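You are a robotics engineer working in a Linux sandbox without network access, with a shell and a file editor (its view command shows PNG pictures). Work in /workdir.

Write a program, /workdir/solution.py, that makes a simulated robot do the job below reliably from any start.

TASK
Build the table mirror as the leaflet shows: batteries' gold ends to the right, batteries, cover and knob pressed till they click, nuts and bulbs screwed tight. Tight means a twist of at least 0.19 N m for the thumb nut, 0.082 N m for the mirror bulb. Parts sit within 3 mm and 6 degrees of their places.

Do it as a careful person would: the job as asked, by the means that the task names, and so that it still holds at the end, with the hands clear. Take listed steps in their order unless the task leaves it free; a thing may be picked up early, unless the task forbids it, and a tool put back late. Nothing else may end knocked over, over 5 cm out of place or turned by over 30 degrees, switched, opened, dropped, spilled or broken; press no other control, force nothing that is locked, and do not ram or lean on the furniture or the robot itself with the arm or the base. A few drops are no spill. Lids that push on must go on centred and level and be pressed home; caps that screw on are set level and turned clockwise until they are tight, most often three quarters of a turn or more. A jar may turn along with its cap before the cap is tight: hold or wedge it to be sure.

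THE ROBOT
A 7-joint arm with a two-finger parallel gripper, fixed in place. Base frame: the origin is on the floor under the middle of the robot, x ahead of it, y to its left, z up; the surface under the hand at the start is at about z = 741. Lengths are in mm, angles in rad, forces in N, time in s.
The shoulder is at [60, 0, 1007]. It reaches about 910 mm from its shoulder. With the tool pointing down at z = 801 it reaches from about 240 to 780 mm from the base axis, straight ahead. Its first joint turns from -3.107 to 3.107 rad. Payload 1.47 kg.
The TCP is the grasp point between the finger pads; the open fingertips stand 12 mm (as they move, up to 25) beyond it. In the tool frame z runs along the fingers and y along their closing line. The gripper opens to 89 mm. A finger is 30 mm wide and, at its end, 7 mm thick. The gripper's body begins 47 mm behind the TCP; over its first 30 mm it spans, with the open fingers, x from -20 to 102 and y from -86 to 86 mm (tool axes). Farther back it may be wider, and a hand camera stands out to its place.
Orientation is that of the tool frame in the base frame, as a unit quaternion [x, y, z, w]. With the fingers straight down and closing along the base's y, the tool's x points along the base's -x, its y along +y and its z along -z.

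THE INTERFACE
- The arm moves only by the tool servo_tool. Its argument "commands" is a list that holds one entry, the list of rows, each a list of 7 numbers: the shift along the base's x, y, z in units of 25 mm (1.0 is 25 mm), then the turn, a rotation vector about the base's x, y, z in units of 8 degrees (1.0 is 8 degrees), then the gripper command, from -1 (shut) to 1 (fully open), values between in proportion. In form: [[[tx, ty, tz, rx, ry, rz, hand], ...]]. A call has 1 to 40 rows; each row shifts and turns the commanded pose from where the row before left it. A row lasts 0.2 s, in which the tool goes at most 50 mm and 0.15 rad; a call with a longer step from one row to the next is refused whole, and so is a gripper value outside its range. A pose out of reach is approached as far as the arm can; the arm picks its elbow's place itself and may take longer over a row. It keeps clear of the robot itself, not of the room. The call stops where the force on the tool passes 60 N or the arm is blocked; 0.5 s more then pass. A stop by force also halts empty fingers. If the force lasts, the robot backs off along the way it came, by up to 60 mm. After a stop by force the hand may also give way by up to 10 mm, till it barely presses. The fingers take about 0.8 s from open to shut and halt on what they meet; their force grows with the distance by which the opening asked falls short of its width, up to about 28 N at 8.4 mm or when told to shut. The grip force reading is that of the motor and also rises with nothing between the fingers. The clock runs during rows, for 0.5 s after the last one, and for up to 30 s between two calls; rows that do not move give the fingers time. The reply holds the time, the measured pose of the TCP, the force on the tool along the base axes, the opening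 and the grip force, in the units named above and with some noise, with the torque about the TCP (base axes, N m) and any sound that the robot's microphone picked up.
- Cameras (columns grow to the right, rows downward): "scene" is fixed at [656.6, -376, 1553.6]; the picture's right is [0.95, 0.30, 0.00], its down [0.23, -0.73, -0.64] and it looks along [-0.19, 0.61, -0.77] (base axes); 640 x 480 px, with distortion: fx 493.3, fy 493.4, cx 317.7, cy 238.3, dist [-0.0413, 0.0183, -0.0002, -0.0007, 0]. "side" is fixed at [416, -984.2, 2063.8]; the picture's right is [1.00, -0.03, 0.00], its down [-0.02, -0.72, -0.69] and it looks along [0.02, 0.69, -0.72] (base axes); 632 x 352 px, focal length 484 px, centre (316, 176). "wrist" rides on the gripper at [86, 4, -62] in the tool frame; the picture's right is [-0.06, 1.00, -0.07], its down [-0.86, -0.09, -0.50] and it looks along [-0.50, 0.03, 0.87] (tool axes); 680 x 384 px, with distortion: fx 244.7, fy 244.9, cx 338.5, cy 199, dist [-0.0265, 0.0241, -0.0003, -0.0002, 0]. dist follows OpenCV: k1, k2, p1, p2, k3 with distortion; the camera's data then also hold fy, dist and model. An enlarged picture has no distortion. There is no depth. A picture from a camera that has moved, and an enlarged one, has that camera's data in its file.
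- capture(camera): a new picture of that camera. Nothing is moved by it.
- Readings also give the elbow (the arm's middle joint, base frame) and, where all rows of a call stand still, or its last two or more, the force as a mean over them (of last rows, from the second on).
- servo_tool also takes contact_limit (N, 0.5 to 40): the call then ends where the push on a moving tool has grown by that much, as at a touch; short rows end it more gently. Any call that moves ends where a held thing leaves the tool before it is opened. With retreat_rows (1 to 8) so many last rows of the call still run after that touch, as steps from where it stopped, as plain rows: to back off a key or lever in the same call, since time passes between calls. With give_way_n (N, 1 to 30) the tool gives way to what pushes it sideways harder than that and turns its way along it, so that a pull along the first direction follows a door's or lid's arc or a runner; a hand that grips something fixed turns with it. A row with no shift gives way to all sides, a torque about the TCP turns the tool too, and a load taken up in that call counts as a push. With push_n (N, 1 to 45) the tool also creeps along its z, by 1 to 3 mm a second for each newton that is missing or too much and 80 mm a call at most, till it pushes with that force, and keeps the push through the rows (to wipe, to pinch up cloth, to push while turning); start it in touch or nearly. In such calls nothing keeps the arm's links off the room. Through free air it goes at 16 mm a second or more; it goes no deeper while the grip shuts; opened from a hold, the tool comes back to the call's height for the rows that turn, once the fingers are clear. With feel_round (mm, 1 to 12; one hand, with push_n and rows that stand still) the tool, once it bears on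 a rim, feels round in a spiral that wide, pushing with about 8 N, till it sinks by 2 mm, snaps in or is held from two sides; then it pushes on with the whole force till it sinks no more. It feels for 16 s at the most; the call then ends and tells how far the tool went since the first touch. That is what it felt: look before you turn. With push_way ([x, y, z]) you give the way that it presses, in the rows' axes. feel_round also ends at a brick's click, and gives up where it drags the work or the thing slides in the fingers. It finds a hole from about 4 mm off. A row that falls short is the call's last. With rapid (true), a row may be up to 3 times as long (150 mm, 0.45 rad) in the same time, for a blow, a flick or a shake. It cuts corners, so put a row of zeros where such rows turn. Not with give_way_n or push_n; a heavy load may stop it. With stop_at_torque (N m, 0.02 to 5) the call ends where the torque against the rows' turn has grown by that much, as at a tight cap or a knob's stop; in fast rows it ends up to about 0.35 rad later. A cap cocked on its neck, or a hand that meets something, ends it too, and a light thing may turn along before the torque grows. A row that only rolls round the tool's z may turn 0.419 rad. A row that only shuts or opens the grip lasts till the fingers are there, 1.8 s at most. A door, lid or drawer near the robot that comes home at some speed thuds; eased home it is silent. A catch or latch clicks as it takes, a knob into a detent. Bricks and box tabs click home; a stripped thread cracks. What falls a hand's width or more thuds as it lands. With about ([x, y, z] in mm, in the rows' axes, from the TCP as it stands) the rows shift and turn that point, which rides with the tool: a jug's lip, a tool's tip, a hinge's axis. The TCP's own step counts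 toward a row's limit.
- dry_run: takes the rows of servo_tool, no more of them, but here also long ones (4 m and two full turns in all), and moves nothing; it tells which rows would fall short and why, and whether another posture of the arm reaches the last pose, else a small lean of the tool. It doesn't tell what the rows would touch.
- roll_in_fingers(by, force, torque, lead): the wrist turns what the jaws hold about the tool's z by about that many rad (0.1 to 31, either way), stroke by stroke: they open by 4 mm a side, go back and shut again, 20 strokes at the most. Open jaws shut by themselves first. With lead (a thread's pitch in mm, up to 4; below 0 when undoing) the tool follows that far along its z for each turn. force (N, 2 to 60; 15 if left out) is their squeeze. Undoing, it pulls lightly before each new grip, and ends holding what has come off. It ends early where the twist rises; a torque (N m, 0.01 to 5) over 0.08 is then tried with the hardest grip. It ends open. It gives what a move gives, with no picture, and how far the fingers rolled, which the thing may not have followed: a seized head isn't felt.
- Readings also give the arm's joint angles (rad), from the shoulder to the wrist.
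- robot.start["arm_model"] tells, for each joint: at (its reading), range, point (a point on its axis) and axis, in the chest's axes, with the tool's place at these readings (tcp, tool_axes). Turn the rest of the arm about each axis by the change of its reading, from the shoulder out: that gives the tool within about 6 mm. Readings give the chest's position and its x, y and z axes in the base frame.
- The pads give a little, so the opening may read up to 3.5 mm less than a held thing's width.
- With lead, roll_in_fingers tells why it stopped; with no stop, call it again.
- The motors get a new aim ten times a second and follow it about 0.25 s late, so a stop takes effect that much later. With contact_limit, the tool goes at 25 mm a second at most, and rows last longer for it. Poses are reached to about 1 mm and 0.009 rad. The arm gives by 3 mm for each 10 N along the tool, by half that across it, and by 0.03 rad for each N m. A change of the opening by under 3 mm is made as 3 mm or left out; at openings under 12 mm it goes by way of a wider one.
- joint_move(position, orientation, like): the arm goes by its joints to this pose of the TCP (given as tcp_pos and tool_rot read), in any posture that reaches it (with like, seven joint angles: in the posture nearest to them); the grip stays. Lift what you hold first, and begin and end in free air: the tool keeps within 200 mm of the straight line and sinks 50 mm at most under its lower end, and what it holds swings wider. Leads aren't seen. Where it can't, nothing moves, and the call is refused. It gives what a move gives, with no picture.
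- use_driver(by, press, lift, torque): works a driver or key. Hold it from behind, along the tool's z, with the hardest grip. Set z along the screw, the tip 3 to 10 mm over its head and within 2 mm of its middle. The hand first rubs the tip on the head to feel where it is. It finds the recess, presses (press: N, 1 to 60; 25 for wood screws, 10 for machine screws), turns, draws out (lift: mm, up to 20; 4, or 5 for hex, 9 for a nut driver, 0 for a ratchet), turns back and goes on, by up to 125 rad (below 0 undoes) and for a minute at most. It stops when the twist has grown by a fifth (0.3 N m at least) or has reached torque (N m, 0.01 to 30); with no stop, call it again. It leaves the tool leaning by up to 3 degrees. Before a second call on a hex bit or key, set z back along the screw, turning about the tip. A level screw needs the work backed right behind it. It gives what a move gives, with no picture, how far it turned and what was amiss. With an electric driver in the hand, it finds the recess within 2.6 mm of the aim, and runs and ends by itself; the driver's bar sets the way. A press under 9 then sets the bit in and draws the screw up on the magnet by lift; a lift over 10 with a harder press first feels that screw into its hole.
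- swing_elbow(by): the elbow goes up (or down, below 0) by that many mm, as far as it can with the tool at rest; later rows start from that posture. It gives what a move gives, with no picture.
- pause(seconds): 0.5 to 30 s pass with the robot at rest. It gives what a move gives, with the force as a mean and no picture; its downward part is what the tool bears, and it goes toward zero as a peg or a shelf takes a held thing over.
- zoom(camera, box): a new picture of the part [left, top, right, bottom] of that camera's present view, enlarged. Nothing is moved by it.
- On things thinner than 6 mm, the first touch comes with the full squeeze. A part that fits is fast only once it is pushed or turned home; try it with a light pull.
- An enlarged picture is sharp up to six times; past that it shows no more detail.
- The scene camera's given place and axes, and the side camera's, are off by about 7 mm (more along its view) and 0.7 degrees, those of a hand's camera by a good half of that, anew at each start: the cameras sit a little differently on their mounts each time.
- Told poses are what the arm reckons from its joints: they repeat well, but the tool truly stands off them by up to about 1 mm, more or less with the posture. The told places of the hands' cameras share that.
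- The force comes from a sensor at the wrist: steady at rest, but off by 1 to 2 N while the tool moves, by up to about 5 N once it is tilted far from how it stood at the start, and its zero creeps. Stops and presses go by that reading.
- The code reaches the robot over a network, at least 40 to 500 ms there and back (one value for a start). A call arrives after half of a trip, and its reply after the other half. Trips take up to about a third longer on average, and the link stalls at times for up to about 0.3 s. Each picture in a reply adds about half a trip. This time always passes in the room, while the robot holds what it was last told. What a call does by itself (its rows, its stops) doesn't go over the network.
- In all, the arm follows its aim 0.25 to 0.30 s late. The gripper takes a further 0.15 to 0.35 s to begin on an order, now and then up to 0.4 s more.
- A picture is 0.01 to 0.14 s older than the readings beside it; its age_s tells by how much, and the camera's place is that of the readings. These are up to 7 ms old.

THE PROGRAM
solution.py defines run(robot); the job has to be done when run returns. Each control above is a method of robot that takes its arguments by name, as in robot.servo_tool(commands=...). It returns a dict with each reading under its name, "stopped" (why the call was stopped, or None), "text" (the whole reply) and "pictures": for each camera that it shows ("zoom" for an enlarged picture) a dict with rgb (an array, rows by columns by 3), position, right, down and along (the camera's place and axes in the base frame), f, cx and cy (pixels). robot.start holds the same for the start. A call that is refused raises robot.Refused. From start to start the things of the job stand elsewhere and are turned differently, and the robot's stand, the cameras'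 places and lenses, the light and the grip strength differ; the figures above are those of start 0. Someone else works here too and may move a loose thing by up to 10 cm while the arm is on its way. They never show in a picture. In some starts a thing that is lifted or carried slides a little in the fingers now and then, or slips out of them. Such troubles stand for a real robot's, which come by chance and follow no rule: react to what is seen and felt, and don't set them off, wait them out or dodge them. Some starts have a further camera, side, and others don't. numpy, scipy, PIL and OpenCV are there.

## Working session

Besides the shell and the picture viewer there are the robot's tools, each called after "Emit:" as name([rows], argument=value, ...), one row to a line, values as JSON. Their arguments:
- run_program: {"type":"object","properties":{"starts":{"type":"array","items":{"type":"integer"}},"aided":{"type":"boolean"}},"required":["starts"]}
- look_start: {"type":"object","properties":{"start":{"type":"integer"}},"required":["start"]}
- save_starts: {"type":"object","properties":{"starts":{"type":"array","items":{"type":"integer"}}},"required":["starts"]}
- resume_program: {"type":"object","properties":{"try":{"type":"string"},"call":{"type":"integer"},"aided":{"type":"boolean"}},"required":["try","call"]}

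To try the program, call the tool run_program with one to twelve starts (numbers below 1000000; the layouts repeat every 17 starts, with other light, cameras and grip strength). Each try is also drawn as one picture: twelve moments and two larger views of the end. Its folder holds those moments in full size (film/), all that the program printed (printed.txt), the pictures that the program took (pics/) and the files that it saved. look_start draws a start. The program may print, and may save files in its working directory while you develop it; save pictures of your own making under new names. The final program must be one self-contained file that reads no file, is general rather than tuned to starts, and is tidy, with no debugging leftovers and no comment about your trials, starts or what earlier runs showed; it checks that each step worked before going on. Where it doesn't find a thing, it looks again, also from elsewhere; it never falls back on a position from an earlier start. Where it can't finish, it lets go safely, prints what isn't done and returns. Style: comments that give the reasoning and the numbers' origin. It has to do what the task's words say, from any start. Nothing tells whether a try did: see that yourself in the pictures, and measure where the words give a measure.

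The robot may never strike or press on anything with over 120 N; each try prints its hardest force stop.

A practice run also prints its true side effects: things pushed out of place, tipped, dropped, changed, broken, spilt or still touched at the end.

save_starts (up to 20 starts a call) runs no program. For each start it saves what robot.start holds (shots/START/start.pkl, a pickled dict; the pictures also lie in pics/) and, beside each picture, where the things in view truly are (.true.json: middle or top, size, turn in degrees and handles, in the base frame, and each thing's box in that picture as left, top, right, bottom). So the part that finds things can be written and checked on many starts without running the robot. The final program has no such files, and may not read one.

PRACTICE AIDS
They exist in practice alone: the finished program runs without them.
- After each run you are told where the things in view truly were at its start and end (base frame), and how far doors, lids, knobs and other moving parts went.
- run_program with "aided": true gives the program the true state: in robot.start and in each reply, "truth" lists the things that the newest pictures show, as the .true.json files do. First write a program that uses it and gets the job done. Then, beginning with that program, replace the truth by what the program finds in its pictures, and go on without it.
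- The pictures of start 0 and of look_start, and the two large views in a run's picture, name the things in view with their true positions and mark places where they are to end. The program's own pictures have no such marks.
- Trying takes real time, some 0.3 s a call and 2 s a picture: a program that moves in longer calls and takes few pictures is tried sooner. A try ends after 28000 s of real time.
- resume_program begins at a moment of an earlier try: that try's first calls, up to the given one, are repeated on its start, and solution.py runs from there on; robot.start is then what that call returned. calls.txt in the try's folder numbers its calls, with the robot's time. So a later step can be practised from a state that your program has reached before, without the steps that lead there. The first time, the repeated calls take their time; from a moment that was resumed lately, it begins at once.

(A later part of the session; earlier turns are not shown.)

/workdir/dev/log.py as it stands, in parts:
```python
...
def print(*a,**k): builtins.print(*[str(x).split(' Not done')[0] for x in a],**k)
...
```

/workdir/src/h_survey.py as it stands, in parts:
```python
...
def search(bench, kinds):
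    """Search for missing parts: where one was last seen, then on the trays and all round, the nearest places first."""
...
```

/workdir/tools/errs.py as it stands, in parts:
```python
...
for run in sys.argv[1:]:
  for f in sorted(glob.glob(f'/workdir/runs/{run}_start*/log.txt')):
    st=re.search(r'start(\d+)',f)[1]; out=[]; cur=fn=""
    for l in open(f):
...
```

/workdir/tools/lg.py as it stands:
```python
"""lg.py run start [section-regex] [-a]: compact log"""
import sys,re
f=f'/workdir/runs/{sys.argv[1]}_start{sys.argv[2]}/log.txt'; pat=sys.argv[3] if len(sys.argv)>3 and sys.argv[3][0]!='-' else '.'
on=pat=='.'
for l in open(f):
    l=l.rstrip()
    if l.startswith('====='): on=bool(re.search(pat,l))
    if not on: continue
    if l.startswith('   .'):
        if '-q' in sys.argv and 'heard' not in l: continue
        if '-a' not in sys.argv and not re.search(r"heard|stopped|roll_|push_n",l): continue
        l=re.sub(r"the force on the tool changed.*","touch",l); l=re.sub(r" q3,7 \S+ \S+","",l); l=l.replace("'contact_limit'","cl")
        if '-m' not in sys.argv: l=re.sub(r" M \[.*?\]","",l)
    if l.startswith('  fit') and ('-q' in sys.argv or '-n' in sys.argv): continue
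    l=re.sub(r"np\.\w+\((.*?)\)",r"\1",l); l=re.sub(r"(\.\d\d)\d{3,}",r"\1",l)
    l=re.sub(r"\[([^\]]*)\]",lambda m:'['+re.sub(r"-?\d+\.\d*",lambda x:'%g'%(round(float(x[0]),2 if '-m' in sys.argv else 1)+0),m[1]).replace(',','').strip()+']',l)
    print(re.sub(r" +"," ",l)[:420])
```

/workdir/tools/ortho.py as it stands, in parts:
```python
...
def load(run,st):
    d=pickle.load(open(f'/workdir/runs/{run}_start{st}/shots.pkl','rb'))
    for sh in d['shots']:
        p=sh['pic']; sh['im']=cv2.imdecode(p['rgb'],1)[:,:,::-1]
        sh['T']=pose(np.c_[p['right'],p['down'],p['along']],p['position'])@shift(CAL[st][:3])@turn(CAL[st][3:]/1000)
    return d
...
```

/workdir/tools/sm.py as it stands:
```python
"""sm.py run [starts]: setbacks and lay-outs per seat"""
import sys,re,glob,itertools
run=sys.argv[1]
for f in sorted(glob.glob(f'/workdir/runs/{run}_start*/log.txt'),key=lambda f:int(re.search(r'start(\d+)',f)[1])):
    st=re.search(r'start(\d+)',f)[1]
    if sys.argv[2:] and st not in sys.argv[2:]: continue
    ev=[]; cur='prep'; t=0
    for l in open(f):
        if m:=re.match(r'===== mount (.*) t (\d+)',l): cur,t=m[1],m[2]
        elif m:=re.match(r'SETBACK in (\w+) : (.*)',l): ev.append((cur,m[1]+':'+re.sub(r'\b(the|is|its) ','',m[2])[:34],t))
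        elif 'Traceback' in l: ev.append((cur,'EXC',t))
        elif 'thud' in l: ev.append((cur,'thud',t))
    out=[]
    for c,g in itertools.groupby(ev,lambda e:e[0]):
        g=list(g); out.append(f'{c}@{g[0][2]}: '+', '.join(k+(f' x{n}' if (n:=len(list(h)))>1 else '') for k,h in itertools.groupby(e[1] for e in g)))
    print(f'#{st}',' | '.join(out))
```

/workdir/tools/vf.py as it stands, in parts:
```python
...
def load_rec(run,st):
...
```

Emit:
run_program(starts=[63,66,118,55,57,58,62,64,59,53,60], aided=true)

```text
start 63: the program ran to its end; ended at 1979 s after 999 calls; force stops 0; side effects: none; picture: runs/019_start63/film.png
truly, at the start (base frame, mm): table mirror base middle [470.0, 221.0, 834.0], turned -82.0 degrees; grooved pillar middle [261.0, 502.0, 809.0], turned -72.0 degrees; grooved pillar middle [320.0, 402.0, 809.0], turned -55.0 degrees; mirror pane middle [326.0, 496.0, 806.0], turned 124.0 degrees; light bar middle [207.0, 417.0, 768.0], turned 124.0 degrees; brush cup middle [634.0, -131.0, 773.0], turned 43.0 degrees; battery middle [567.0, 3.0, 757.0], turned 118.0 degrees; battery middle [528.0, -17.0, 757.0], turned 118.0 degrees; battery cover middle [581.0, -82.0, 753.0], turned -72.0 degrees; thumb nut middle [677.0, -66.0, 753.0], turned -155.0 degrees; thumb nut middle [633.0, -47.0, 753.0], turned 71.0 degrees; mirror bulb middle [634.0, 96.0, 770.0], turned 32.0 degrees; mirror bulb middle [703.0, 43.0, 787.0], turned 152.0 degrees; mirror bulb middle [725.0, -78.0, 779.0], turned -33.0 degrees; dimmer knob middle [619.0, 25.0, 754.0], turned -178.0 degrees; bulb and battery tray middle [626.0, -48.0, 751.0], turned -62.0 degrees
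truly, at the end (base frame, mm): table mirror base middle [470.0, 221.0, 834.0], turned -82.0 degrees; grooved pillar middle [525.0, 132.0, 834.0], turned 98.0 degrees; grooved pillar middle [499.0, 321.0, 834.0], turned -80.0 degrees; mirror pane middle [512.0, 227.0, 836.0], turned 98.0 degrees; light bar middle [513.0, 226.0, 912.0], turned 98.0 degrees; brush cup middle [430.0, 299.0, 798.0], turned -148.0 degrees; battery middle [458.0, 219.0, 760.0], turned -82.0 degrees; battery middle [432.0, 216.0, 760.0], turned -82.0 degrees; battery cover middle [445.0, 217.0, 778.0], turned -82.0 degrees; thumb nut middle [526.0, 130.0, 920.0], turned -13.0 degrees; thumb nut middle [499.0, 323.0, 920.0], turned -99.0 degrees; mirror bulb middle [520.0, 176.0, 944.0], turned 112.0 degrees; mirror bulb middle [506.0, 277.0, 944.0], turned -122.0 degrees; mirror bulb middle [513.0, 226.0, 944.0], turned 48.0 degrees; dimmer knob middle [452.0, 135.0, 780.0], turned -69.0 degrees
The table mirror is built.

start 66: the program ran to its end; ended at 1884 s after 1032 calls; force stops 0; side effects: none; picture: runs/019_start66/film.png
truly, at the start (base frame, mm): table mirror base middle [519.0, -51.0, 826.0], turned -97.0 degrees; grooved pillar middle [358.0, 289.0, 801.0], turned -82.0 degrees; grooved pillar middle [394.0, 211.0, 801.0], turned -84.0 degrees; mirror pane middle [449.0, 256.0, 799.0], turned 100.0 degrees; light bar middle [319.0, 235.0, 762.0], turned -74.0 degrees; brush cup middle [451.0, -495.0, 766.0], turned -90.0 degrees; battery middle [471.0, -313.0, 747.0], turned 91.0 degrees; battery middle [409.0, -326.0, 747.0], turned -138.0 degrees; battery cover middle [452.0, -415.0, 747.0], turned -158.0 degrees; thumb nut middle [511.0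, -292.0, 747.0], turned 63.0 degrees; thumb nut middle [517.0, -353.0, 747.0], turned 167.0 degrees; mirror bulb middle [515.0, -329.0, 756.0], turned 58.0 degrees; mirror bulb middle [563.0, -361.0, 772.0], turned 167.0 degrees; mirror bulb middle [574.0, -471.0, 754.0], turned -88.0 degrees; dimmer knob middle [502.0, -478.0, 748.0], turned -13.0 degrees; mirror frame tray middle [373.0, 243.0, 748.0], turned -80.0 degrees
truly, at the end (base frame, mm): table mirror base middle [521.0, -51.0, 826.0], turned -97.0 degrees; grooved pillar middle [551.0, -147.0, 826.0], turned 83.0 degrees; grooved pillar middle [573.0, 35.0, 826.0], turned -96.0 degrees; mirror pane middle [563.0, -56.0, 828.0], turned 83.0 degrees; light bar middle [562.0, -56.0, 900.0], turned -97.0 degrees; brush cup middle [502.0, 32.0, 791.0], turned 105.0 degrees; battery middle [509.0, -50.0, 754.0], turned -97.0 degrees; battery middle [483.0, -47.0, 754.0], turned -97.0 degrees; battery cover middle [496.0, -48.0, 772.0], turned -97.0 degrees; thumb nut middle [573.0, 37.0, 908.0], turned -61.0 degrees; thumb nut middle [551.0, -149.0, 908.0], turned 42.0 degrees; mirror bulb middle [562.0, -56.0, 932.0], turned 135.0 degrees; mirror bulb middle [568.0, -8.0, 932.0], turned -109.0 degrees; mirror bulb middle [556.0, -105.0, 932.0], turned -142.0 degrees; dimmer knob middle [483.0, -127.0, 773.0], turned 95.0 degrees
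The table mirror is built.

start 118: the program ran to its end; ended at 1710 s after 846 calls; force stops 0; side effects: none; picture: runs/019_start118/film.png
truly, at the start (base frame, mm): table mirror base middle [509.0, 398.0, 842.0], turned -126.0 degrees; grooved pillar middle [214.0, 627.0, 816.0], turned -23.0 degrees; grooved pillar middle [277.0, 525.0, 816.0], turned -36.0 degrees; mirror pane middle [281.0, 635.0, 813.0], turned 131.0 degrees; light bar middle [179.0, 542.0, 774.0], turned 129.0 degrees; brush cup middle [774.0, 148.0, 779.0], turned -116.0 degrees; battery middle [610.0, 227.0, 762.0], turned 146.0 degrees; battery middle [585.0, 189.0, 758.0], turned 70.0 degrees; battery cover middle [682.0, 137.0, 758.0], turned 44.0 degrees; thumb nut middle [602.0, 286.0, 758.0], turned 114.0 degrees; thumb nut middle [722.0, 181.0, 758.0], turned 41.0 degrees; mirror bulb middle [668.0, 313.0, 785.0], turned -174.0 degrees; mirror bulb middle [730.0, 271.0, 785.0], turned 120.0 degrees; mirror bulb middle [756.0, 198.0, 767.0], turned -126.0 degrees; dimmer knob middle [701.0, 221.0, 760.0], turned -99.0 degrees
truly, at the end (base frame, mm): table mirror base middle [486.0, 382.0, 842.0], turned -126.0 degrees; grooved pillar middle [465.0, 278.0, 841.0], turned 54.0 degrees; grooved pillar middle [578.0, 435.0, 841.0], turned -127.0 degrees; mirror pane middle [522.0, 358.0, 843.0], turned 54.0 degrees; light bar middle [521.0, 356.0, 920.0], turned 54.0 degrees; brush cup middle [511.0, 468.0, 804.0], turned 138.0 degrees; battery middle [476.0, 389.0, 765.0], turned -126.0 degrees; battery middle [454.0, 405.0, 765.0], turned -126.0 degrees; battery cover middle [465.0, 397.0, 784.0], turned 54.0 degrees; thumb nut middle [580.0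, 437.0, 929.0], turned -148.0 degrees; thumb nut middle [463.0, 276.0, 929.0], turned -25.0 degrees; mirror bulb middle [551.0, 398.0, 954.0], turned 161.0 degrees; mirror bulb middle [521.0, 356.0, 954.0], turned 75.0 degrees; mirror bulb middle [490.0, 315.0, 954.0], turned 107.0 degrees; dimmer knob middle [412.0, 331.0, 786.0], turned -27.0 degrees
The table mirror is built.

start 55: the program ran to its end; ended at 2223 s after 1305 calls; force stops 0; side effects: none; picture: runs/019_start55/film.png
truly, at the start (base frame, mm): table mirror base middle [453.0, 282.0, 837.0], turned -67.0 degrees; grooved pillar middle [203.0, 588.0, 809.0], turned -64.0 degrees; grooved pillar middle [291.0, 459.0, 809.0], turned -49.0 degrees; mirror pane middle [327.0, 575.0, 806.0], turned 125.0 degrees; light bar middle [198.0, 497.0, 763.0], turned 129.0 degrees; brush cup middle [612.0, -128.0, 769.0], turned -50.0 degrees; battery middle [544.0, 39.0, 751.0], turned -54.0 degrees; battery middle [647.0, 28.0, 747.0], turned -73.0 degrees; battery cover middle [551.0, -42.0, 747.0], turned 22.0 degrees; thumb nut middle [558.0, 103.0, 747.0], turned 154.0 degrees; thumb nut middle [685.0, -41.0, 747.0], turned 88.0 degrees; mirror bulb middle [598.0, 140.0, 772.0], turned -77.0 degrees; mirror bulb middle [730.0, 108.0, 748.0], turned 27.0 degrees; mirror bulb middle [741.0, -67.0, 754.0], turned 120.0 degrees; dimmer knob middle [663.0, -90.0, 748.0], turned -3.0 degrees; bulb and battery tray middle [618.0, -6.0, 745.0], turned -54.0 degrees
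truly, at the end (base frame, mm): table mirror base middle [452.0, 281.0, 837.0], turned -67.0 degrees; grooved pillar middle [538.0, 203.0, 837.0], turned 113.0 degrees; grooved pillar middle [455.0, 396.0, 837.0], turned -67.0 degrees; mirror pane middle [496.0, 301.0, 839.0], turned -67.0 degrees; light bar middle [496.0, 301.0, 922.0], turned 113.0 degrees; brush cup middle [387.0, 352.0, 797.0], turned 132.0 degrees; battery middle [441.0, 276.0, 755.0], turned -68.0 degrees; battery middle [413.0, 265.0, 754.0], turned -67.0 degrees; battery cover middle [427.0, 270.0, 775.0], turned -67.0 degrees; thumb nut middle [453.0, 398.0, 931.0], turned -151.0 degrees; thumb nut middle [538.0, 202.0, 931.0], turned 11.0 degrees; mirror bulb middle [474.0, 352.0, 958.0], turned -91.0 degrees; mirror bulb middle [496.0, 301.0, 958.0], turned -44.0 degrees; mirror bulb middle [517.0, 250.0, 958.0], turned 143.0 degrees; dimmer knob middle [459.0, 185.0, 777.0], turned 60.0 degrees; bulb and battery tray middle [619.0, -6.0, 745.0], turned -54.0 degrees
The table mirror is built.

start 57: the program ran to its end; ended at 1761 s after 869 calls; force stops 0; side effects: none; picture: runs/019_start57/film.png
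truly, at the start (base frame, mm): table mirror base middle [417.0, 290.0, 838.0], turned -43.0 degrees; grooved pillar middle [116.0, 506.0, 810.0], turned -35.0 degrees; grooved pillar middle [168.0, 412.0, 810.0], turned -55.0 degrees; mirror pane middle [195.0, 522.0, 807.0], turned 137.0 degrees; light bar middle [90.0, 401.0, 765.0], turned -50.0 degrees; brush cup middle [666.0, -34.0, 771.0], turned -60.0 degrees; battery middle [534.0, 141.0, 749.0], turned 47.0 degrees; battery middle [539.0, 72.0, 749.0], turned 68.0 degrees; battery cover middle [604.0, 32.0, 749.0], turned 149.0 degrees; thumb nut middle [581.0, 123.0, 749.0], turned 148.0 degrees; thumb nut middle [659.0, 128.0, 749.0], turned -68.0 degrees; mirror bulb middle [608.0, 220.0, 774.0], turned 137.0 degrees; mirror bulb middle [711.0, 85.0, 756.0], turned 48.0 degrees; mirror bulb middle [793.0, 138.0, 750.0], turned -139.0 degrees; dimmer knob middle [723.0, 11.0, 751.0], turned 87.0 degrees; mirror frame tray middle [135.0, 459.0, 751.0], turned -43.0 degrees
truly, at the end (base frame, mm): table mirror base middle [404.0, 297.0, 838.0], turned -55.0 degrees; grooved pillar middle [501.0, 238.0, 838.0], turned 125.0 degrees; grooved pillar middle [384.0, 408.0, 838.0], turned -57.0 degrees; mirror pane middle [442.0, 323.0, 840.0], turned 125.0 degrees; light bar middle [442.0, 323.0, 921.0], turned -55.0 degrees; brush cup middle [326.0, 352.0, 798.0], turned 120.0 degrees; battery middle [394.0, 289.0, 756.0], turned -56.0 degrees; battery middle [370.0, 273.0, 756.0], turned -54.0 degrees; battery cover middle [382.0, 281.0, 777.0], turned 125.0 degrees; thumb nut middle [382.0, 410.0, 930.0], turned 84.0 degrees; thumb nut middle [503.0, 236.0, 930.0], turned -175.0 degrees; mirror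 bulb middle [411.0, 368.0, 957.0], turned -138.0 degrees; mirror bulb middle [442.0, 323.0, 957.0], turned -122.0 degrees; mirror bulb middle [473.0, 278.0, 957.0], turned -122.0 degrees; dimmer knob middle [429.0, 205.0, 778.0], turned -108.0 degrees
The table mirror is built.

start 58: the program ran to its end; ended at 1588 s after 750 calls; force stops 0; side effects: none; picture: runs/019_start58/film.png
truly, at the start (base frame, mm): table mirror base middle [441.0, 287.0, 839.0], turned -126.0 degrees; grooved pillar middle [106.0, 571.0, 812.0], turned -30.0 degrees; grooved pillar middle [231.0, 507.0, 812.0], turned -46.0 degrees; mirror pane middle [207.0, 597.0, 809.0], turned 139.0 degrees; light bar middle [104.0, 493.0, 769.0], turned -39.0 degrees; brush cup middle [687.0, 28.0, 774.0], turned -116.0 degrees; battery middle [503.0, 165.0, 753.0], turned 37.0 degrees; battery middle [622.0, -20.0, 753.0], turned -140.0 degrees; battery cover middle [556.0, 34.0, 753.0], turned -120.0 degrees; thumb nut middle [566.0, 163.0, 753.0], turned 21.0 degrees; thumb nut middle [578.0, 94.0, 753.0], turned 74.0 degrees; mirror bulb middle [629.0, 56.0, 759.0], turned -74.0 degrees; mirror bulb middle [648.0, 134.0, 780.0], turned -145.0 degrees; mirror bulb middle [713.0, 108.0, 777.0], turned -35.0 degrees; dimmer knob middle [634.0, 21.0, 755.0], turned -62.0 degrees; bulb and battery tray middle [592.0, 82.0, 751.0], turned -47.0 degrees
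truly, at the end (base frame, mm): table mirror base middle [440.0, 287.0, 839.0], turned -127.0 degrees; grooved pillar middle [416.0, 181.0, 839.0], turned 53.0 degrees; grooved pillar middle [536.0, 341.0, 839.0], turned -127.0 degrees; mirror pane middle [475.0, 260.0, 841.0], turned 53.0 degrees; light bar middle [476.0, 260.0, 920.0], turned -127.0 degrees; brush cup middle [467.0, 376.0, 800.0], turned -38.0 degrees; battery middle [430.0, 295.0, 760.0], turned -126.0 degrees; battery middle [407.0, 312.0, 761.0], turned -126.0 degrees; battery cover middle [419.0, 303.0, 780.0], turned -126.0 degrees; thumb nut middle [537.0, 342.0, 929.0], turned 39.0 degrees; thumb nut middle [415.0, 178.0, 929.0], turned 6.0 degrees; mirror bulb middle [444.0, 217.0, 954.0], turned -31.0 degrees; mirror bulb middle [508.0, 302.0, 954.0], turned -162.0 degrees; mirror bulb middle [476.0, 260.0, 954.0], turned -57.0 degrees; dimmer knob middle [363.0, 236.0, 781.0], turned -14.0 degrees
The table mirror is built.

start 62: the program ran to its end; ended at 1654 s after 784 calls; force stops 0; side effects: none; picture: runs/019_start62/film.png
truly, at the start (base frame, mm): table mirror base middle [494.0, 230.0, 847.0], turned -52.0 degrees; grooved pillar middle [234.0, 475.0, 820.0], turned -54.0 degrees; grooved pillar middle [276.0, 377.0, 820.0], turned -71.0 degrees; mirror pane middle [305.0, 467.0, 817.0], turned 121.0 degrees; light bar middle [199.0, 396.0, 778.0], turned 109.0 degrees; brush cup middle [641.0, -175.0, 783.0], turned 25.0 degrees; battery middle [563.0, -26.0, 762.0], turned -133.0 degrees; battery middle [673.0, -83.0, 762.0], turned 131.0 degrees; battery cover middle [585.0, -110.0, 762.0], turned 43.0 degrees; thumb nut middle [726.0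, -129.0, 762.0], turned 23.0 degrees; thumb nut middle [651.0, -14.0, 762.0], turned -143.0 degrees; mirror bulb middle [667.0, 137.0, 763.0], turned 52.0 degrees; mirror bulb middle [693.0, -9.0, 789.0], turned 65.0 degrees; mirror bulb middle [767.0, -103.0, 786.0], turned -43.0 degrees; dimmer knob middle [575.0, 39.0, 763.0], turned -71.0 degrees; mirror frame tray middle [234.0, 424.0, 763.0], turned -59.0 degrees
truly, at the end (base frame, mm): table mirror base middle [485.0, 260.0, 847.0], turned -108.0 degrees; grooved pillar middle [497.0, 153.0, 847.0], turned 71.0 degrees; grooved pillar middle [558.0, 341.0, 847.0], turned -108.0 degrees; mirror pane middle [528.0, 248.0, 849.0], turned 72.0 degrees; light bar middle [528.0, 247.0, 927.0], turned 72.0 degrees; brush cup middle [482.0, 352.0, 809.0], turned 178.0 degrees; battery middle [473.0, 264.0, 769.0], turned -108.0 degrees; battery middle [446.0, 273.0, 769.0], turned -107.0 degrees; battery cover middle [460.0, 269.0, 788.0], turned 72.0 degrees; thumb nut middle [496.0, 151.0, 936.0], turned 135.0 degrees; thumb nut middle [558.0, 343.0, 936.0], turned 18.0 degrees; mirror bulb middle [512.0, 197.0, 961.0], turned -8.0 degrees; mirror bulb middle [544.0, 297.0, 961.0], turned 127.0 degrees; mirror bulb middle [528.0, 247.0, 961.0], turned 47.0 degrees; dimmer knob middle [429.0, 188.0, 790.0], turned 122.0 degrees
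The table mirror is built.

start 64: the program ran to its end; ended at 1814 s after 1663 calls; force stops 0; side effects: none; picture: runs/019_start64/film.png
truly, at the start (base frame, mm): table mirror base middle [449.0, -69.0, 833.0], turned -80.0 degrees; grooved pillar middle [415.0, 301.0, 805.0], turned -102.0 degrees; grooved pillar middle [398.0, 161.0, 805.0], turned -110.0 degrees; mirror pane middle [469.0, 242.0, 802.0], turned 87.0 degrees; light bar middle [310.0, 260.0, 761.0], turned -92.0 degrees; brush cup middle [417.0, -486.0, 766.0], turned -169.0 degrees; battery middle [401.0, -311.0, 744.0], turned 13.0 degrees; battery middle [357.0, -331.0, 744.0], turned 97.0 degrees; battery cover middle [403.0, -404.0, 745.0], turned -128.0 degrees; thumb nut middle [474.0, -317.0, 745.0], turned 63.0 degrees; thumb nut middle [485.0, -484.0, 745.0], turned -79.0 degrees; mirror bulb middle [530.0, -297.0, 773.0], turned -134.0 degrees; mirror bulb middle [541.0, -375.0, 773.0], turned -160.0 degrees; mirror bulb middle [643.0, -493.0, 745.0], turned 0.0 degrees; dimmer knob middle [496.0, -354.0, 746.0], turned -98.0 degrees; bulb and battery tray middle [463.0, -385.0, 742.0], turned -83.0 degrees
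truly, at the end (base frame, mm): table mirror base middle [450.0, -74.0, 833.0], turned -81.0 degrees; grooved pillar middle [512.0, -169.0, 833.0], turned 99.0 degrees; grooved pillar middle [481.0, 35.0, 833.0], turned -84.0 degrees; mirror pane middle [389.0, 229.0, 758.0], turned 85.0 degrees; light bar middle [307.0, 260.0, 761.0], turned -96.0 degrees; brush cup middle [417.0, -486.0, 766.0], turned -169.0 degrees; battery middle [438.0, -76.0, 752.0], turned -81.0 degrees; battery middle [409.0, -80.0, 752.0], turned -81.0 degrees; battery cover middle [423.0, -78.0, 772.0], turned -81.0 degrees; thumb nut middle [474.0, -317.0, 745.0], turned 63.0 degrees; thumb nut middle [485.0, -484.0, 745.0], turned -79.0 degrees; mirror bulb middle [530.0, -297.0, 773.0], turned -134.0 degrees; mirror bulb middle [541.0, -375.0, 773.0], turned -160.0 degrees; mirror bulb middle [643.0, -493.0, 745.0], turned 0.0 degrees; dimmer knob middle [496.0, -354.0, 746.0], turned -98.0 degrees
Stopped, since no pane is to be found.

start 59: the program ran to its end; ended at 1919 s after 1123 calls; force stops 0; side effects: none; picture: runs/019_start59/film.png
truly, at the start (base frame, mm): table mirror base middle [405.0, 416.0, 843.0], turned -24.0 degrees; grooved pillar middle [125.0, 609.0, 818.0], turned -56.0 degrees; grooved pillar middle [184.0, 560.0, 818.0], turned -29.0 degrees; mirror pane middle [193.0, 637.0, 814.0], turned 149.0 degrees; light bar middle [123.0, 521.0, 776.0], turned 144.0 degrees; brush cup middle [641.0, 83.0, 781.0], turned 42.0 degrees; battery middle [583.0, 241.0, 761.0], turned 59.0 degrees; battery middle [640.0, 257.0, 761.0], turned -169.0 degrees; battery cover middle [610.0, 155.0, 761.0], turned -152.0 degrees; thumb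 nut middle [626.0, 311.0, 761.0], turned 23.0 degrees; thumb nut middle [666.0, 201.0, 761.0], turned 96.0 degrees; mirror bulb middle [646.0, 410.0, 762.0], turned 150.0 degrees; mirror bulb middle [761.0, 319.0, 762.0], turned -70.0 degrees; mirror bulb middle [777.0, 138.0, 769.0], turned -124.0 degrees; dimmer knob middle [727.0, 126.0, 762.0], turned -93.0 degrees; mirror frame tray middle [152.0, 568.0, 762.0], turned -31.0 degrees
truly, at the end (base frame, mm): table mirror base middle [405.0, 417.0, 843.0], turned -24.0 degrees; grooved pillar middle [510.0, 417.0, 843.0], turned 156.0 degrees; grooved pillar middle [335.0, 494.0, 843.0], turned -24.0 degrees; mirror pane middle [423.0, 455.0, 845.0], turned 156.0 degrees; light bar middle [422.0, 456.0, 920.0], turned 156.0 degrees; brush cup middle [317.0, 423.0, 806.0], turned -48.0 degrees; battery middle [400.0, 406.0, 768.0], turned -23.0 degrees; battery middle [389.0, 381.0, 768.0], turned -24.0 degrees; battery cover middle [395.0, 393.0, 787.0], turned -24.0 degrees; thumb nut middle [333.0, 496.0, 929.0], turned 138.0 degrees; thumb nut middle [511.0, 416.0, 929.0], turned 72.0 degrees; mirror bulb middle [375.0, 476.0, 953.0], turned 26.0 degrees; mirror bulb middle [422.0, 456.0, 953.0], turned 130.0 degrees; mirror bulb middle [468.0, 435.0, 953.0], turned -84.0 degrees; dimmer knob middle [469.0, 356.0, 788.0], turned 124.0 degrees; table mirror leaflet middle [708.0, 520.0, 882.0], turned -37.0 degrees
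The table mirror is built.

start 53: the program ran to its end; ended at 1964 s after 1029 calls; force stops 0; side effects: none; picture: runs/019_start53/film.png
truly, at the start (base frame, mm): table mirror base middle [530.0, 241.0, 829.0], turned -53.0 degrees; grooved pillar middle [295.0, 495.0, 804.0], turned -55.0 degrees; grooved pillar middle [344.0, 395.0, 804.0], turned -41.0 degrees; mirror pane middle [384.0, 487.0, 800.0], turned 125.0 degrees; light bar middle [267.0, 418.0, 762.0], turned 115.0 degrees; brush cup middle [692.0, -158.0, 767.0], turned -74.0 degrees; battery middle [624.0, 8.0, 750.0], turned 121.0 degrees; battery middle [677.0, -9.0, 746.0], turned 142.0 degrees; battery cover middle [659.0, -87.0, 746.0], turned 77.0 degrees; thumb nut middle [646.0, 48.0, 746.0], turned 175.0 degrees; thumb nut middle [726.0, -66.0, 746.0], turned 155.0 degrees; mirror bulb middle [682.0, 18.0, 753.0], turned -103.0 degrees; mirror bulb middle [750.0, -2.0, 773.0], turned 30.0 degrees; mirror bulb middle [815.0, -103.0, 770.0], turned -24.0 degrees; dimmer knob middle [760.0, -95.0, 748.0], turned 9.0 degrees; mirror frame tray middle [318.0, 441.0, 748.0], turned -55.0 degrees
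truly, at the end (base frame, mm): table mirror base middle [524.0, 242.0, 829.0], turned -54.0 degrees; grooved pillar middle [616.0, 190.0, 829.0], turned 126.0 degrees; grooved pillar middle [503.0, 347.0, 829.0], turned -53.0 degrees; mirror pane middle [559.0, 268.0, 831.0], turned 126.0 degrees; light bar middle [559.0, 268.0, 908.0], turned 126.0 degrees; brush cup middle [450.0, 293.0, 792.0], turned 82.0 degrees; battery middle [515.0, 236.0, 753.0], turned -54.0 degrees; battery middle [492.0, 219.0, 753.0], turned -54.0 degrees; battery cover middle [503.0, 227.0, 772.0], turned 126.0 degrees; thumb nut middle [501.0, 348.0, 916.0], turned 27.0 degrees; thumb nut middle [617.0, 188.0, 916.0], turned 27.0 degrees; mirror bulb middle [589.0, 226.0, 941.0], turned -171.0 degrees; mirror bulb middle [529.0, 310.0, 941.0], turned 161.0 degrees; mirror bulb middle [559.0, 268.0, 941.0], turned 76.0 degrees; dimmer knob middle [549.0, 157.0, 774.0], turned -6.0 degrees; table mirror leaflet middle [888.0, 228.0, 867.0], turned -62.0 degrees
The table mirror is built.

start 60: the program ran to its end; ended at 1445 s after 701 calls; force stops 0; side effects: none; picture: runs/019_start60/film.png
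truly, at the start (base frame, mm): table mirror base middle [483.0, -35.0, 843.0], turned -101.0 degrees; grooved pillar middle [426.0, 320.0, 816.0], turned -84.0 degrees; grooved pillar middle [409.0, 202.0, 816.0], turned -85.0 degrees; mirror pane middle [491.0, 279.0, 813.0], turned 99.0 degrees; light bar middle [350.0, 252.0, 772.0], turned 99.0 degrees; brush cup middle [362.0, -432.0, 778.0], turned 28.0 degrees; battery middle [420.0, -267.0, 756.0], turned 12.0 degrees; battery middle [374.0, -264.0, 760.0], turned 87.0 degrees; battery cover middle [395.0, -352.0, 756.0], turned 130.0 degrees; thumb nut middle [459.0, -235.0, 756.0], turned 46.0 degrees; thumb nut middle [460.0, -436.0, 756.0], turned -176.0 degrees; mirror bulb middle [528.0, -272.0, 784.0], turned -72.0 degrees; mirror bulb middle [525.0, -349.0, 784.0], turned 100.0 degrees; mirror bulb middle [521.0, -427.0, 784.0], turned -125.0 degrees; dimmer knob middle [453.0, -317.0, 758.0], turned 165.0 degrees; mirror frame tray middle [407.0, 266.0, 758.0], turned -81.0 degrees
truly, at the end (base frame, mm): table mirror base middle [483.0, -35.0, 843.0], turned -101.0 degrees; grooved pillar middle [508.0, -143.0, 843.0], turned 81.0 degrees; grooved pillar middle [547.0, 56.0, 843.0], turned -99.0 degrees; mirror pane middle [528.0, -44.0, 845.0], turned 79.0 degrees; light bar middle [528.0, -44.0, 926.0], turned 79.0 degrees; brush cup middle [469.0, 57.0, 805.0], turned -146.0 degrees; battery middle [471.0, -33.0, 764.0], turned -101.0 degrees; battery middle [442.0, -27.0, 764.0], turned -101.0 degrees; battery cover middle [456.0, -30.0, 784.0], turned 79.0 degrees; thumb nut middle [547.0, 58.0, 934.0], turned -53.0 degrees; thumb nut middle [508.0, -145.0, 934.0], turned 129.0 degrees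; mirror bulb middle [538.0, 9.0, 960.0], turned -101.0 degrees; mirror bulb middle [528.0, -44.0, 960.0], turned 73.0 degrees; mirror bulb middle [518.0, -97.0, 960.0], turned -155.0 degrees; dimmer knob middle [436.0, -116.0, 785.0], turned -94.0 degrees; bulb and battery tray middle [447.0, -346.0, 754.0], turned -93.0 degrees
The table mirror is built.
```

```bash
cd /workdir; cp -r src tmp/src_019; python3 tools/sm.py 019 | cut -c1-600; for r in 019_start62 019_start57 016_start34; do echo $r; grep -E '=====|< track_base' runs/$r/log.txt | python3 -c "
import sys,re
last=None;cur=''
for l in sys.stdin:
    if '=====' in l: cur=l.strip(); continue
    v=[float(x) for x in re.findall(r'-?\d+\.\d*',l.split('cpu')[0].replace('float64',''))]
    if last and (abs(v[-1]-last[-1])>1.5): print(' ',cur,last,v,'False' in l)
    last=v"; done
```

```text
#53 cup@1544: inspect:cup no longer where it was x4, check_seat:cup does not sit in place
#55 front battery@191: mount:held thing left tool; commanded po | pane@499: mount:pane does not go down into place | left nut@728: set_down:stopped in row 1: held thing left  | right bulb@1595: take:fingers did not get bulb, inspect:bulb no longer where it was | cup@1866: inspect:cup no longer where it was x5
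#57 middle bulb@1118: inspect:bulb no longer where it was | right bulb@1378: inspect:bulb no longer where it was
#58 right bulb@1247: take:bulb has been moved
#59 left nut@451: inspect:nut no longer where it was x4 | middle bulb@1359: look_in_hand:bulb sits askew in fingers
#60 
#62 right nut@775: take:fingers did not get nut
#63 left nut@620: inspect:nut no longer where it was x5
#64 pane@423: mount:pane does not go down into place, set_down:arm does not get there, mount:no pane to be found x4
#66 cover@280: thud, mount:held thing left tool; commanded po | light bar@522: mount:stopped in row 4: held thing left  | left nut@606: inspect:nut no longer where it was, take:nut has slipped out of fingers | right bulb@1531: inspect:bulb no longer where it was
#118 rear battery@141: take:battery has been moved
019_start62
  ===== mount left bulb t 1071.8 [492.57, 233.75, 750.37, -51.799643082950986] [470.12, 235.66, 750.37, -69.75309822129226] True
  ===== mount middle bulb t 1215.3 [470.29, 235.56, 750.37, -69.52086280204928] [466.83, 251.27, 750.37, -91.47214056358077] True
  ===== mount right bulb t 1360.3 [466.62, 251.6, 750.37, -91.72203081682687] [483.41, 260.58, 750.37, -107.96453765494026] True
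019_start57
  ===== mount left bulb t 973.8 [414.49, 291.28, 736.47, -43.0309213315877] [407.43, 291.33, 736.47, -48.282744388495814] False
  ===== mount middle bulb t 1164.0 [407.54, 291.75, 736.47, -48.30630154809364] [403.99, 296.72, 736.47, -54.95083390834563] True
016_start34
  ===== mount left bulb t 1119.2 [428.67, 305.07, 741.42, -53.65920318627885] [407.52, 308.09, 741.42, -71.60042531937256] True
```

```bash
cd /workdir && python3 tools/lg.py 019 62 'left bulb' -m | sed -n '/> lower/,$p' | cut -c1-520; python3 - <<'E'
exec(open('/workdir/tools/vf.py').read().split("if __name__")[0])
V,F,O=load_rec('019',62)
last=None
for o in O:
    if o[0]=='truth' and o[1] and 880<o[1]<1230:
        b=[(t['centre'],t['yaw']) for t in o[3] if t['name'].endswith('base')]
        if b and b!=last: print(o[1],o[2],b); last=b
E
```

```text
 > lower left bulb t 1102.9
 . 1108.8 servo 9 {cl: 6} [495.4 303.7 991.4] err [0 0 0] F [-1.9 -0.8 -1] M [0.1 -0.21 0] w 27.3 27.7 stopped in row 6: touch
 < lower (True, array([-52.23 44.86 186.22])) cpu 0.0
 > screw left bulb bulb t 1108.8
 . 1128.0 roll_ {'by': 6.28, 'force': 20, 'torque': 0.11, 'lead': 2.75} [495.8 304.2 988.5] err [0.41 0.55 -2.9] F [-1.1 -0.83 -1.41] M [0.15 -0.2 -0.01] w 40.8 0.1 fingers rolled: 6.283 | strokes: 3
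 fit 419 bulb v225+1 r 4 share 0.94 at [495.04 302.8 967.49] moved [-0.5 -0.31 -2.04] turn [0 0 0]
 . 1157.6 roll_ {'by': 6.28, 'force': 20, 'torque': 0.11, 'lead': 2.75} [495.3 303.7 987] err [0.26 0.9 -2.08] F [-1.53 -0.66 -1.32] M [0.1 -0.26 -0.01] w 40.0 0.1 fingers rolled: 6.283 | strokes: 3
 fit 420 bulb v226+1 r 4 share 0.89 at [494.91 302.62 964.84] moved [-0.14 -0.18 -2.65] turn [0 0 0]
 . 1193.7 roll_ {'by': 6.28, 'force': 20, 'torque': 0.11, 'lead': 2.75} [496.2 302 984.4] err [0 0 0] F [-1.25 -0.95 -1.65] M [0.13 -0.21 0] w 40.0 0.1 fingers rolled: 4.695 | strokes: 4 | stopped: the twist at the wrist rose to the torque asked for
 fit 421 bulb v227+1 r 4 share 0.73 at [496.82 301.71 962.29] moved [1.91 -0.91 -2.55] turn [0 0 0]
 > offset left bulb bulb t 1193.7
 < offset [1.93 0.54 0] cpu 0.0
 . 1206.1 roll_ {'by': 0.5, 'force': 20, 'torque': 0.165, 'lead': 2.75} [496.7 301.4 984.9] err [0 0 0] F [-1.77 -0.94 -1.31] M [0.12 -0.21 -0.01] w 41.1 0.1 fingers rolled: 0.105 | strokes: 2 | stopped: the twist at the wrist rose to the torque asked for
 > check_seat left bulb bulb t 1208.0
 > track_base t 1210.1
 fit 422 base v228+2 r 6 share 0.10 at [491.55 232.14 847.41] moved [-1.02 -1.61 0] turn [0 0 -0.8]
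 fit 423 base v230+1 r 20 share 0.18 at [482.75 235.91 847.41] moved [-9.82 2.15 0] turn [0 0 8.17]
 fit 424 base v230+1 r 20 share 0.79 at [470.12 235.66 847.41] moved [-6.45 1.91 0] turn [0 0 1.19]
 fit 425 base v230+1 r 20 share 0.51 at [469.54 235.41 847.41] moved [-7.03 1.65 0] turn [0 0 1.24]
 fit 426 base v230+1 r 20 share 0.50 at [446.73 296.25 847.41] moved [-5.84 14.49 0] turn [0 0 1.47]
 fit 427 base v230+1 r 20 share 0.38 at [451.71 281.61 847.41] moved [-0.87 -0.14 0] turn [0 0 1.64]
 < track_base (False, array([470.12 235.66 750.37]), -69.75) cpu 0.3
 fit 428 bulb v231+1 r 4 share 0.54 at [495.24 299.64 963.73] moved [0.13 0.64 1.44] turn [-1.08 3.55 0.05]
 > offset left bulb bulb t 1212.0
 < offset [1.19 2.05 3.71] cpu 0.0
 fit 429 bulb v231+3 r 4 share 0.72 at [494.48 300.35 962.3] moved [-0.63 1.35 0.01] turn [0.08 0.26 0.69]
 > offset left bulb bulb t 1215.3
 < offset [0.76 0.56 0.27] cpu 0.0
```

```bash
cd /workdir; grep -h 'roll_' runs/019_start*/log.txt runs/016_start*/log.txt | grep "'by': 0.5" | sed -E "s/.*'torque': (0\.[0-9]{2}).*fingers rolled: ([0-9.]+) \| strokes: ([0-9]+)(.*)/\1 \2 \3\4/" | sed 's/| stopped: the twist.*/T/' | awk '{printf "%s %.2f %s %s\n",$1,$2,$3,$4}' | sort | uniq -c | awk '{printf "%s; ",$0}' | tr -s ' '; echo; ls tmp/ | grep src; grep -n "stop_at_torque" runs/01[23]_start*/log.txt | head -30 | sed -E 's/err.*F /F /; s/q3,7 [^ ]+ //' | cut -c1-260
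```

```text
 8 0.16 0.00 2 T; 18 0.16 0.02 2 T; 18 0.16 0.04 2 T; 2 0.16 0.10 2 T; 2 0.16 0.14 2 T; 1 0.36 0.00 2 T; 13 0.36 0.02 2 T; 2 0.36 0.09 2 T; 1 0.36 0.26 2 T; 2 0.36 0.28 2 T; 13 0.36 0.51 1 ; 2 0.36 0.51 2 ; 
src_014
src_016
src_019
runs/012_start10/log.txt:28:   . 570.9 servo 29 {'stop_at_torque': 0.22} [570.2, 8.4, 937.2] F [-0.2  0.2 -0.1] M [0.03, -0.04, 0.01] w 7.1 27.7 3.068 
```

```bash
cd /workdir && cat > tools/tight.py <<'E'
exec(open('/workdir/tools/vf.py').read().split("if __name__")[0])
import re,glob
for run in sys.argv[1:]:
  for f in sorted(glob.glob(f'/workdir/runs/{run}_start*/log.txt')):
    st=int(re.search(r'start(\d+)',f)[1]); L=open(f).read().split('\n')
    TR={}
    with open(f.replace('log.txt','rec.pkl'),'rb') as p:
        while True:
            try: o=pickle.load(p)
            except Exception: break
            if o[0]=='truth': TR[o[2]]=o[3]
    out=[]
    for i,l in enumerate(L):
        if l.startswith(' > screw'):
            kind=l.split()[3]; seq=[]; last=None; rolled=None
            for m in L[i+1:]:
                if m.startswith('====='): break
                if r:=re.search(r'fingers rolled: (\S+)',m): rolled='%d%s'%(np.degrees(float(r[1])),'T'*('twist' in m))
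                if r:=re.match(r'  fit \d+ '+kind+r' v(\d+)\+1 .* at \[(.*?)\]',m):
                    at=np.array(r[2].split(),float); ts=[t for t in TR.get(int(r[1]),[]) if t['name'].endswith(kind)]
                    if not ts: continue
                    t=min(ts,key=lambda t:np.linalg.norm(t['centre']-at))
                    if last is not None: seq.append('%s/%d'%(rolled,(last-t['yaw']+5)%360-5))
                    last=t['yaw']
            if kind=='nut': out.append(' '.join(seq[-3:]))
    if out: print(run,st,' | '.join(out))
E
python3 tools/tight.py 016 019
```

```text
016 34 359/-1 30T/42 0T/4 | 359/0 30T/40 0T/6
016 35 359/0 10T/16 28/2 | 359/0 10T/17 0T/6
016 39 359/1 108T/112 0T/8 | 359/0 108T/120 0T/1
016 41 359/1 66T/81 4T/6 | 359/1 79T/85 0T/2
016 42 359/0 30T/37 28/0 | 359/0 41T/44 28/0
016 45 359/0 222T/218 28/0 | 359/0 218T/220 28/0
016 47 359/1 63T/72 0T/1 | 359/1 63T/76 0T/1
019 118 359/0 41T/43 15T/8 | 359/-1 41T/46 0T/10
019 53 359/0 138T/145 28/1 | 359/0 152T/153 28/0
019 55 359/0 145T/159 28/0 | 359/1 143T/147 28/1
019 57 359/0 10T/22 28/4 | 359/0 10T/18 0T/8
019 58 359/0 63T/84 0T/1 | 359/0 61T/81 28/0
019 59 359/0 30T/39 0T/4 | 359/0 30T/34 15T/8
019 60 359/0 77T/97 28/0 | 359/-2 86T/104 28/0
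019 62 359/1 178T/211 15T/8 | 359/1 205T/216 4T/5
019 63 359/0 192T/211 0T/0 | 359/0 187T/205 0T/1
019 66 359/0 110T/148 28/0 | 359/147 17T/0 28/1
```

```bash
cd /workdir && python3 tools/lg.py 019 64 'mount pane' -n | grep -v '> track_base\|> look_in' | head -52 | cut -c1-215
```

```text
===== mount pane t 423.7
 > inspect pane t 423.7
 > offset pane pane t 428.6
 < offset [305.1 -33.4 12.6] cpu 0.0
 > plan_move pane t 428.6
 < plan_move ('cost 0.02 g0.00 w4 open 16 part 10 tilt 0 0', array([0 0 101.9])) cpu 0.0
 > take pane t 428.6
 < look_in_hand (array([-1.6 0.5 61.8]), array([1.6 -0.4 -57.3])) cpu 0.1
 < track_base (True, array([448.5 -70.1 732]), -80.32) cpu 0.1
 > lower pane t 446.7
 . 453.6 servo 40 {cl: 6} [494.5 -62.4 1022.8] err [0 0 0] F [0.8 0.5 0.5] w 4.0 25.6 stopped in row 19: touch
 < look_in_hand (array([-2.5 0.7 63.7]), array([2.2 -0.5 -57.2])) cpu 0.1
 . 469.1 servo 3 {'push_n': 6, 'push_way': [0 0 -1], 'feel_round': 3} [491.8 -60.4 1015.7] err [0 0 0] F [0.5 2.5 5.5] w 4.0 26.0 the tool went since the first touch: [-3.3 2.2 -6.2] | stopped in row 3: it sank and 
 . 470.4 servo 40 {cl: 6} [492.1 -59.7 1015.7] err [0 0 0] F [0.6 1.1 1.1] w 4.0 26.5 stopped in row 3: touch
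 < look_in_hand (array([-13.3 0.7 61.2]), array([3.3 -0.6 -57.2])) cpu 1.0
 . 478.4 servo 3 {'push_n': 6, 'push_way': [0 0 -1], 'feel_round': 3} [488.7 -54.5 1009.8] err [0 0 0] F [0.5 3.4 5.2] w 4.0 25.7 the tool went since the first touch: [-3.1 4.8 -5.3] | stopped in row 3: it sank and 
 < lower (False, array([-6.3 45.5 200.2])) cpu 1.2
 < look_in_hand (array([-8.1 0.7 59.6]), array([2 -0.6 -57.3])) cpu 1.2
 < track_base (True, array([449.4 -73.8 732]), -80.76) cpu 0.1
 > lower pane t 485.5
 . 491.5 servo 40 {cl: 6} [496.4 -72.5 1053.9] err [0 0 0] F [1 0.1 0.8] w 4.0 25.6 stopped in row 8: touch
 < look_in_hand (array([-16.2 0.6 58]), array([2.8 -0.6 -57.2])) cpu 1.3
 . 507.7 servo 3 {'push_n': 6, 'push_way': [0 0 -1], 'feel_round': 3} [500.8 -71.6 1023] err [0 0 0] F [0.7 0.2 4.5] w 4.0 26.0 the tool went since the first touch: [4.2 0.2 -30.3] | stopped in row 3: it sank and be
 . 509.1 servo 40 {cl: 6} [501.2 -71.9 1022.7] err [0 0 0] F [0.7 0.1 1] w 4.0 25.8 stopped in row 4: touch
 < look_in_hand (array([-10.4 0.8 60.1]), array([-6.6 -0.5 -56.9])) cpu 1.1
 . 527.7 servo 3 {'push_n': 6, 'push_way': [0 0 -1], 'feel_round': 3} [504.8 -72.8 942.5] err [4 -1.2 -80.2] F [0.6 0.2 3] w 4.0 26.0 the tool went since the first touch: [3.4 -1 -80.3]
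 < lower (False, array([1.3 53.8 199.5])) cpu 2.4
 < look_in_hand (array([-9.5 1.2 62.8]), array([-7.1 -0.7 -56.9])) cpu 1.2
 < track_base (True, array([449.9 -74 732]), -80.81) cpu 0.1
 > lower pane t 538.0
 . 548.6 servo 40 {cl: 6} [497.2 -77.8 980.8] err [0 0 0] F [-0.3 2.6 -0.2] w 4.0 26.2 stopped in row 31: touch
 < look_in_hand (array([-15.4 1.4 65.4]), array([-10.8 -0.6 -56.3])) cpu 1.2
 . 559.2 servo 3 {'push_n': 6, 'push_way': [0 0 -1], 'feel_round': 3} [495.7 -71.5 901.3] err [-1.7 8.2 -79.5] F [0.5 1.8 0.7] w 4.0 25.6 the tool went since the first touch: [-1.8 5.6 -75.1]
 < lower (False, array([-5.2 43.4 197.8])) cpu 1.2
SETBACK in mount : the pane does not go down into its place
 > recover t 568.9
 > put_back t 570.3
 < look_in_hand (array([-15.6 1.7 65.2]), array([-10.7 -0.8 -56.3])) cpu 1.3
 > set_down t 571.8
SETBACK in set_down : the arm does not get there
 . 584.6 servo 39 {cl: 3} [470.4 214.5 889] err [0 0 0] F [0.7 0.5 -0.2] w 4.0 26.1 stopped in row 3: touch
 < track_base (False, array([449 -75 732]), -81.15) cpu 0.2
===== mount pane t 591.1
 > scan t 591.1
 > find pane t 603.5
 < find [] cpu 2.8
 > scan t 603.5
 > find pane t 618.9
 < find [] cpu 2.2
 > scan t 618.9
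 > find pane t 633.4
 < find [] cpu 2.1
```

```bash
cd /workdir && python3 tools/lg.py 019 64 'mount pane' | grep -E 'fit [0-9]+ pane|< look_in' | awk 'NR<=16' | cut -c1-140; python3 tools/lg.py 019 64 'right pillar' | tail -12 | cut -c1-200; grep -h '< look_in_hand' runs/01[69]_start*/log.txt /dev/null | wc -l; for f in runs/01[469]_start*/log.txt; do sed -n '/===== mount pane/,/===== mount light/p' $f | grep -m1 '< look_in_hand' | sed -E 's/array|[(),]|< look_in_hand|cpu.*//g' | tr -s ' ' | tr '\n' ' '; sed -n '/===== mount pane/,/===== mount light/p' $f | grep -c feel_round | tr '\n' ';' ; done
```

```text
 fit 242 pane v130+2 r 6 share 0.89 at [469.4 241.6 801.5] moved [-0.8 0 -0.5] turn [0 0 0]
 fit 243 pane v130+2 r 6 share 0.89 at [469.4 241.6 801.5] moved [-0.8 0 -0.5] turn [0 0 0]
 fit 248 pane v134+1 r 2.5 share 0.65 at [469.6 241.7 801.5] moved [0.3 0.1 0] turn [0 0 0]
 fit 249 pane v130+3 r 1.5 share 0.79 at [469.4 241.6 801.5] moved [0.1 0 0] turn [0 0 0]
 fit 250 pane v135+1 r 2.65 share 0.75 at [489.8 -42.1 1032.7] moved [-0.2 0.6 0.8] turn [0.5 0.2 0.4]
 fit 251 pane v135+1 r 2.65 share 0.76 at [489.3 -41.3 1031.3] moved [-0.7 1.3 2.4] turn [1.6 0.7 0]
 fit 252 pane v135+1 r 2.65 share 0.75 at [489.2 -41.1 1027.5] moved [-0.8 1.6 1.6] turn [1.4 0.5 -0.2]
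 fit 253 pane v135+1 r 2.65 share 0.70 at [489.3 -41.4 1025.5] moved [-0.7 1.3 2.6] turn [1.1 0.4 -0.3]
 fit 254 pane v135+1 r 2.65 share 0.68 at [489.5 -41.8 1023.3] moved [-0.5 0.8 3.4] turn [0.7 0.2 -0.4]
 fit 255 pane v135+1 r 2.65 share 0.66 at [489.5 -42.2 1021.1] moved [-0.5 0.5 4.2] turn [0.4 0.2 -0.5]
 fit 256 pane v135+1 r 2.65 share 0.70 at [489.6 -42.6 1018.6] moved [-0.4 0.1 4.7] turn [0.1 0.1 -0.7]
 fit 257 pane v135+1 r 2.65 share 0.71 at [489.7 -43.1 1015.5] moved [-0.3 -0.5 4.6] turn [-0.4 -0.1 -0.8]
 < look_in_hand (array([-1.6 0.5 61.8]), array([1.6 -0.4 -57.3])) cpu 0.1
 fit 259 pane v138+1 r 2.65 share 0.79 at [494.3 -62.3 961] moved [-0.2 0.6 0.7] turn [0.7 0.3 -0.1]
 fit 260 pane v138+1 r 2.65 share 0.81 at [494.2 -62.2 958.4] moved [-0.4 0.8 1.1] turn [0.6 0.2 -0.1]
 fit 261 pane v138+1 r 2.65 share 0.73 at [494.1 -62.3 956.5] moved [-0.4 0.6 2.2] turn [0.4 0.1 -0.2]
 fit 239 base v125+2 r 6 share 0.81 at [448.3 -70.5 833.3] moved [-0.8 -0.1 0] turn [0 0 0]
 < track_base (True, array([448.3 -70.5 732]), -80.33) cpu 0.1
 > lower right pillar t 400.2
 . 416.6 servo 22 {cl: 6} [512.1 -164.6 897.9] err [0 0 0] F [0.9 0.1 0.6] w 20.8 27.7 stopped in row 22: touch
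 < lower (True, array([100.1 44.6 31.5])) cpu 0.0
 > check_seat right pillar pillar t 420.3
 > track_base t 423.7
 fit 240 base v127+2 r 6 share 0.89 at [448.2 -70.3 833.3] moved [-0.1 0.1 0] turn [0 0 0.1]
 < track_base (True, array([448.2 -70.3 732]), -80.27) cpu 0.1
 fit 241 pillar v129+1 r 4 share 0.95 at [510.9 -164.1 832.4] moved [-1 0.1 -0.7] turn [-0.8 -0.3 0]
 > offset right pillar pillar t 423.7
 < offset [0.8 -0.6 0.8] cpu 0.0
445
 [-0.73 0.26 54.28] [ -0.14 0.05 -57.3 ]  0; [-0.01 0.29 62.27] [ -0.13 0.07 -57.3 ]  0; [ 0.25 -0.07 57.82] [ 0.44 0.02 -57.3 ]  0; [-0.13 0.03 56.63] [ -0.08 -0.1 -57.3 ]  0; [-1.1 0.05 55.5 ] [ 0.25 0. -57.3 ]  0; [ 0.57 -0.37 56.06] [ -1.02 -0.09 -57.29]  0; [-0.87 0.17 57.19] [ 0.29 -0. -57.3 ]  0; [ 1.04 -0.05 63.93] [ -0.74 -0.06 -57.3 ]  0; [-0.02 0.14 59.6 ] [ 0.09 0.03 -57.3 ]  0; [ 1.27 -0.21 62.84] [ -1.39 -0.04 -57.28]  5; [-0.2 -0.01 58.28] [ 0.15 -0.01 -57.3 ]  0; [-0.08 0.01 59.64] [ 0.14 0.04 -57.3 ]  0;0; [ 0.12 0.39 55.64] [ -0.38 0.08 -57.3 ]  0; [-0.3 -0.18 62.32] [ 0.08 -0.04 -57.3 ]  0;0; [-0.24 0.04 59.75] [ 0.01 0.03 -57.3 ]  0; [-0.15 -0.5 64.95] [ 1.46 -0.11 -57.28]  0; [-0.79 -0.47 60.32] [ -0.09 -0.03 -57.3 ]  0; [-0.18 -0.15 60.53] [ -0.02 -0.03 -57.3 ]  0; [ 0.66 -0.11 58.06] [ -0.18 0.1 -57.3 ]  0;0; [ 0.48 -0.38 61.43] [ -0.21 -0.09 -57.3 ]  0;0; [-1.04 0.06 57.6 ] [ 0.09 -0.01 -57.3 ]  0; [-0.09 0.18 59.78] [ 0.11 0. -57.3 ]  0; [-0.92 0.64 76.96] [ 0.78 -0.13 -57.29]  5; [-0.87 -0.16 61.98] [ 0.65 -0.11 -57.3 ]  0; [ 0.29 -0.22 60.44] [ 0.11 -0.02 -57.3 ]  0; [-1.37 0.06 59.57] [ 1.22 -0.75 -57.28]  0; [ 0.81 0.12 57.52] [ -0.76 0.09 -57.29]  0; [ 0.01 0.14 58. ] [ 0. 0.03 -57.3 ]  0; [-0.6 0.48 65.41] [ -0.14 0.08 -57.3 ]  0; [-1.6 0.45 61.83] [ 1.6 -0.4 -57.28]  5; [-0.13 -0.07 54.47] [ -0.23 -0.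 -57.3 ]  0;
```

```bash
cd /workdir && python3 tools/vf.py 019 64 2 1.0 v135 f251 v134 f242.0
```

```text
(no output)
```

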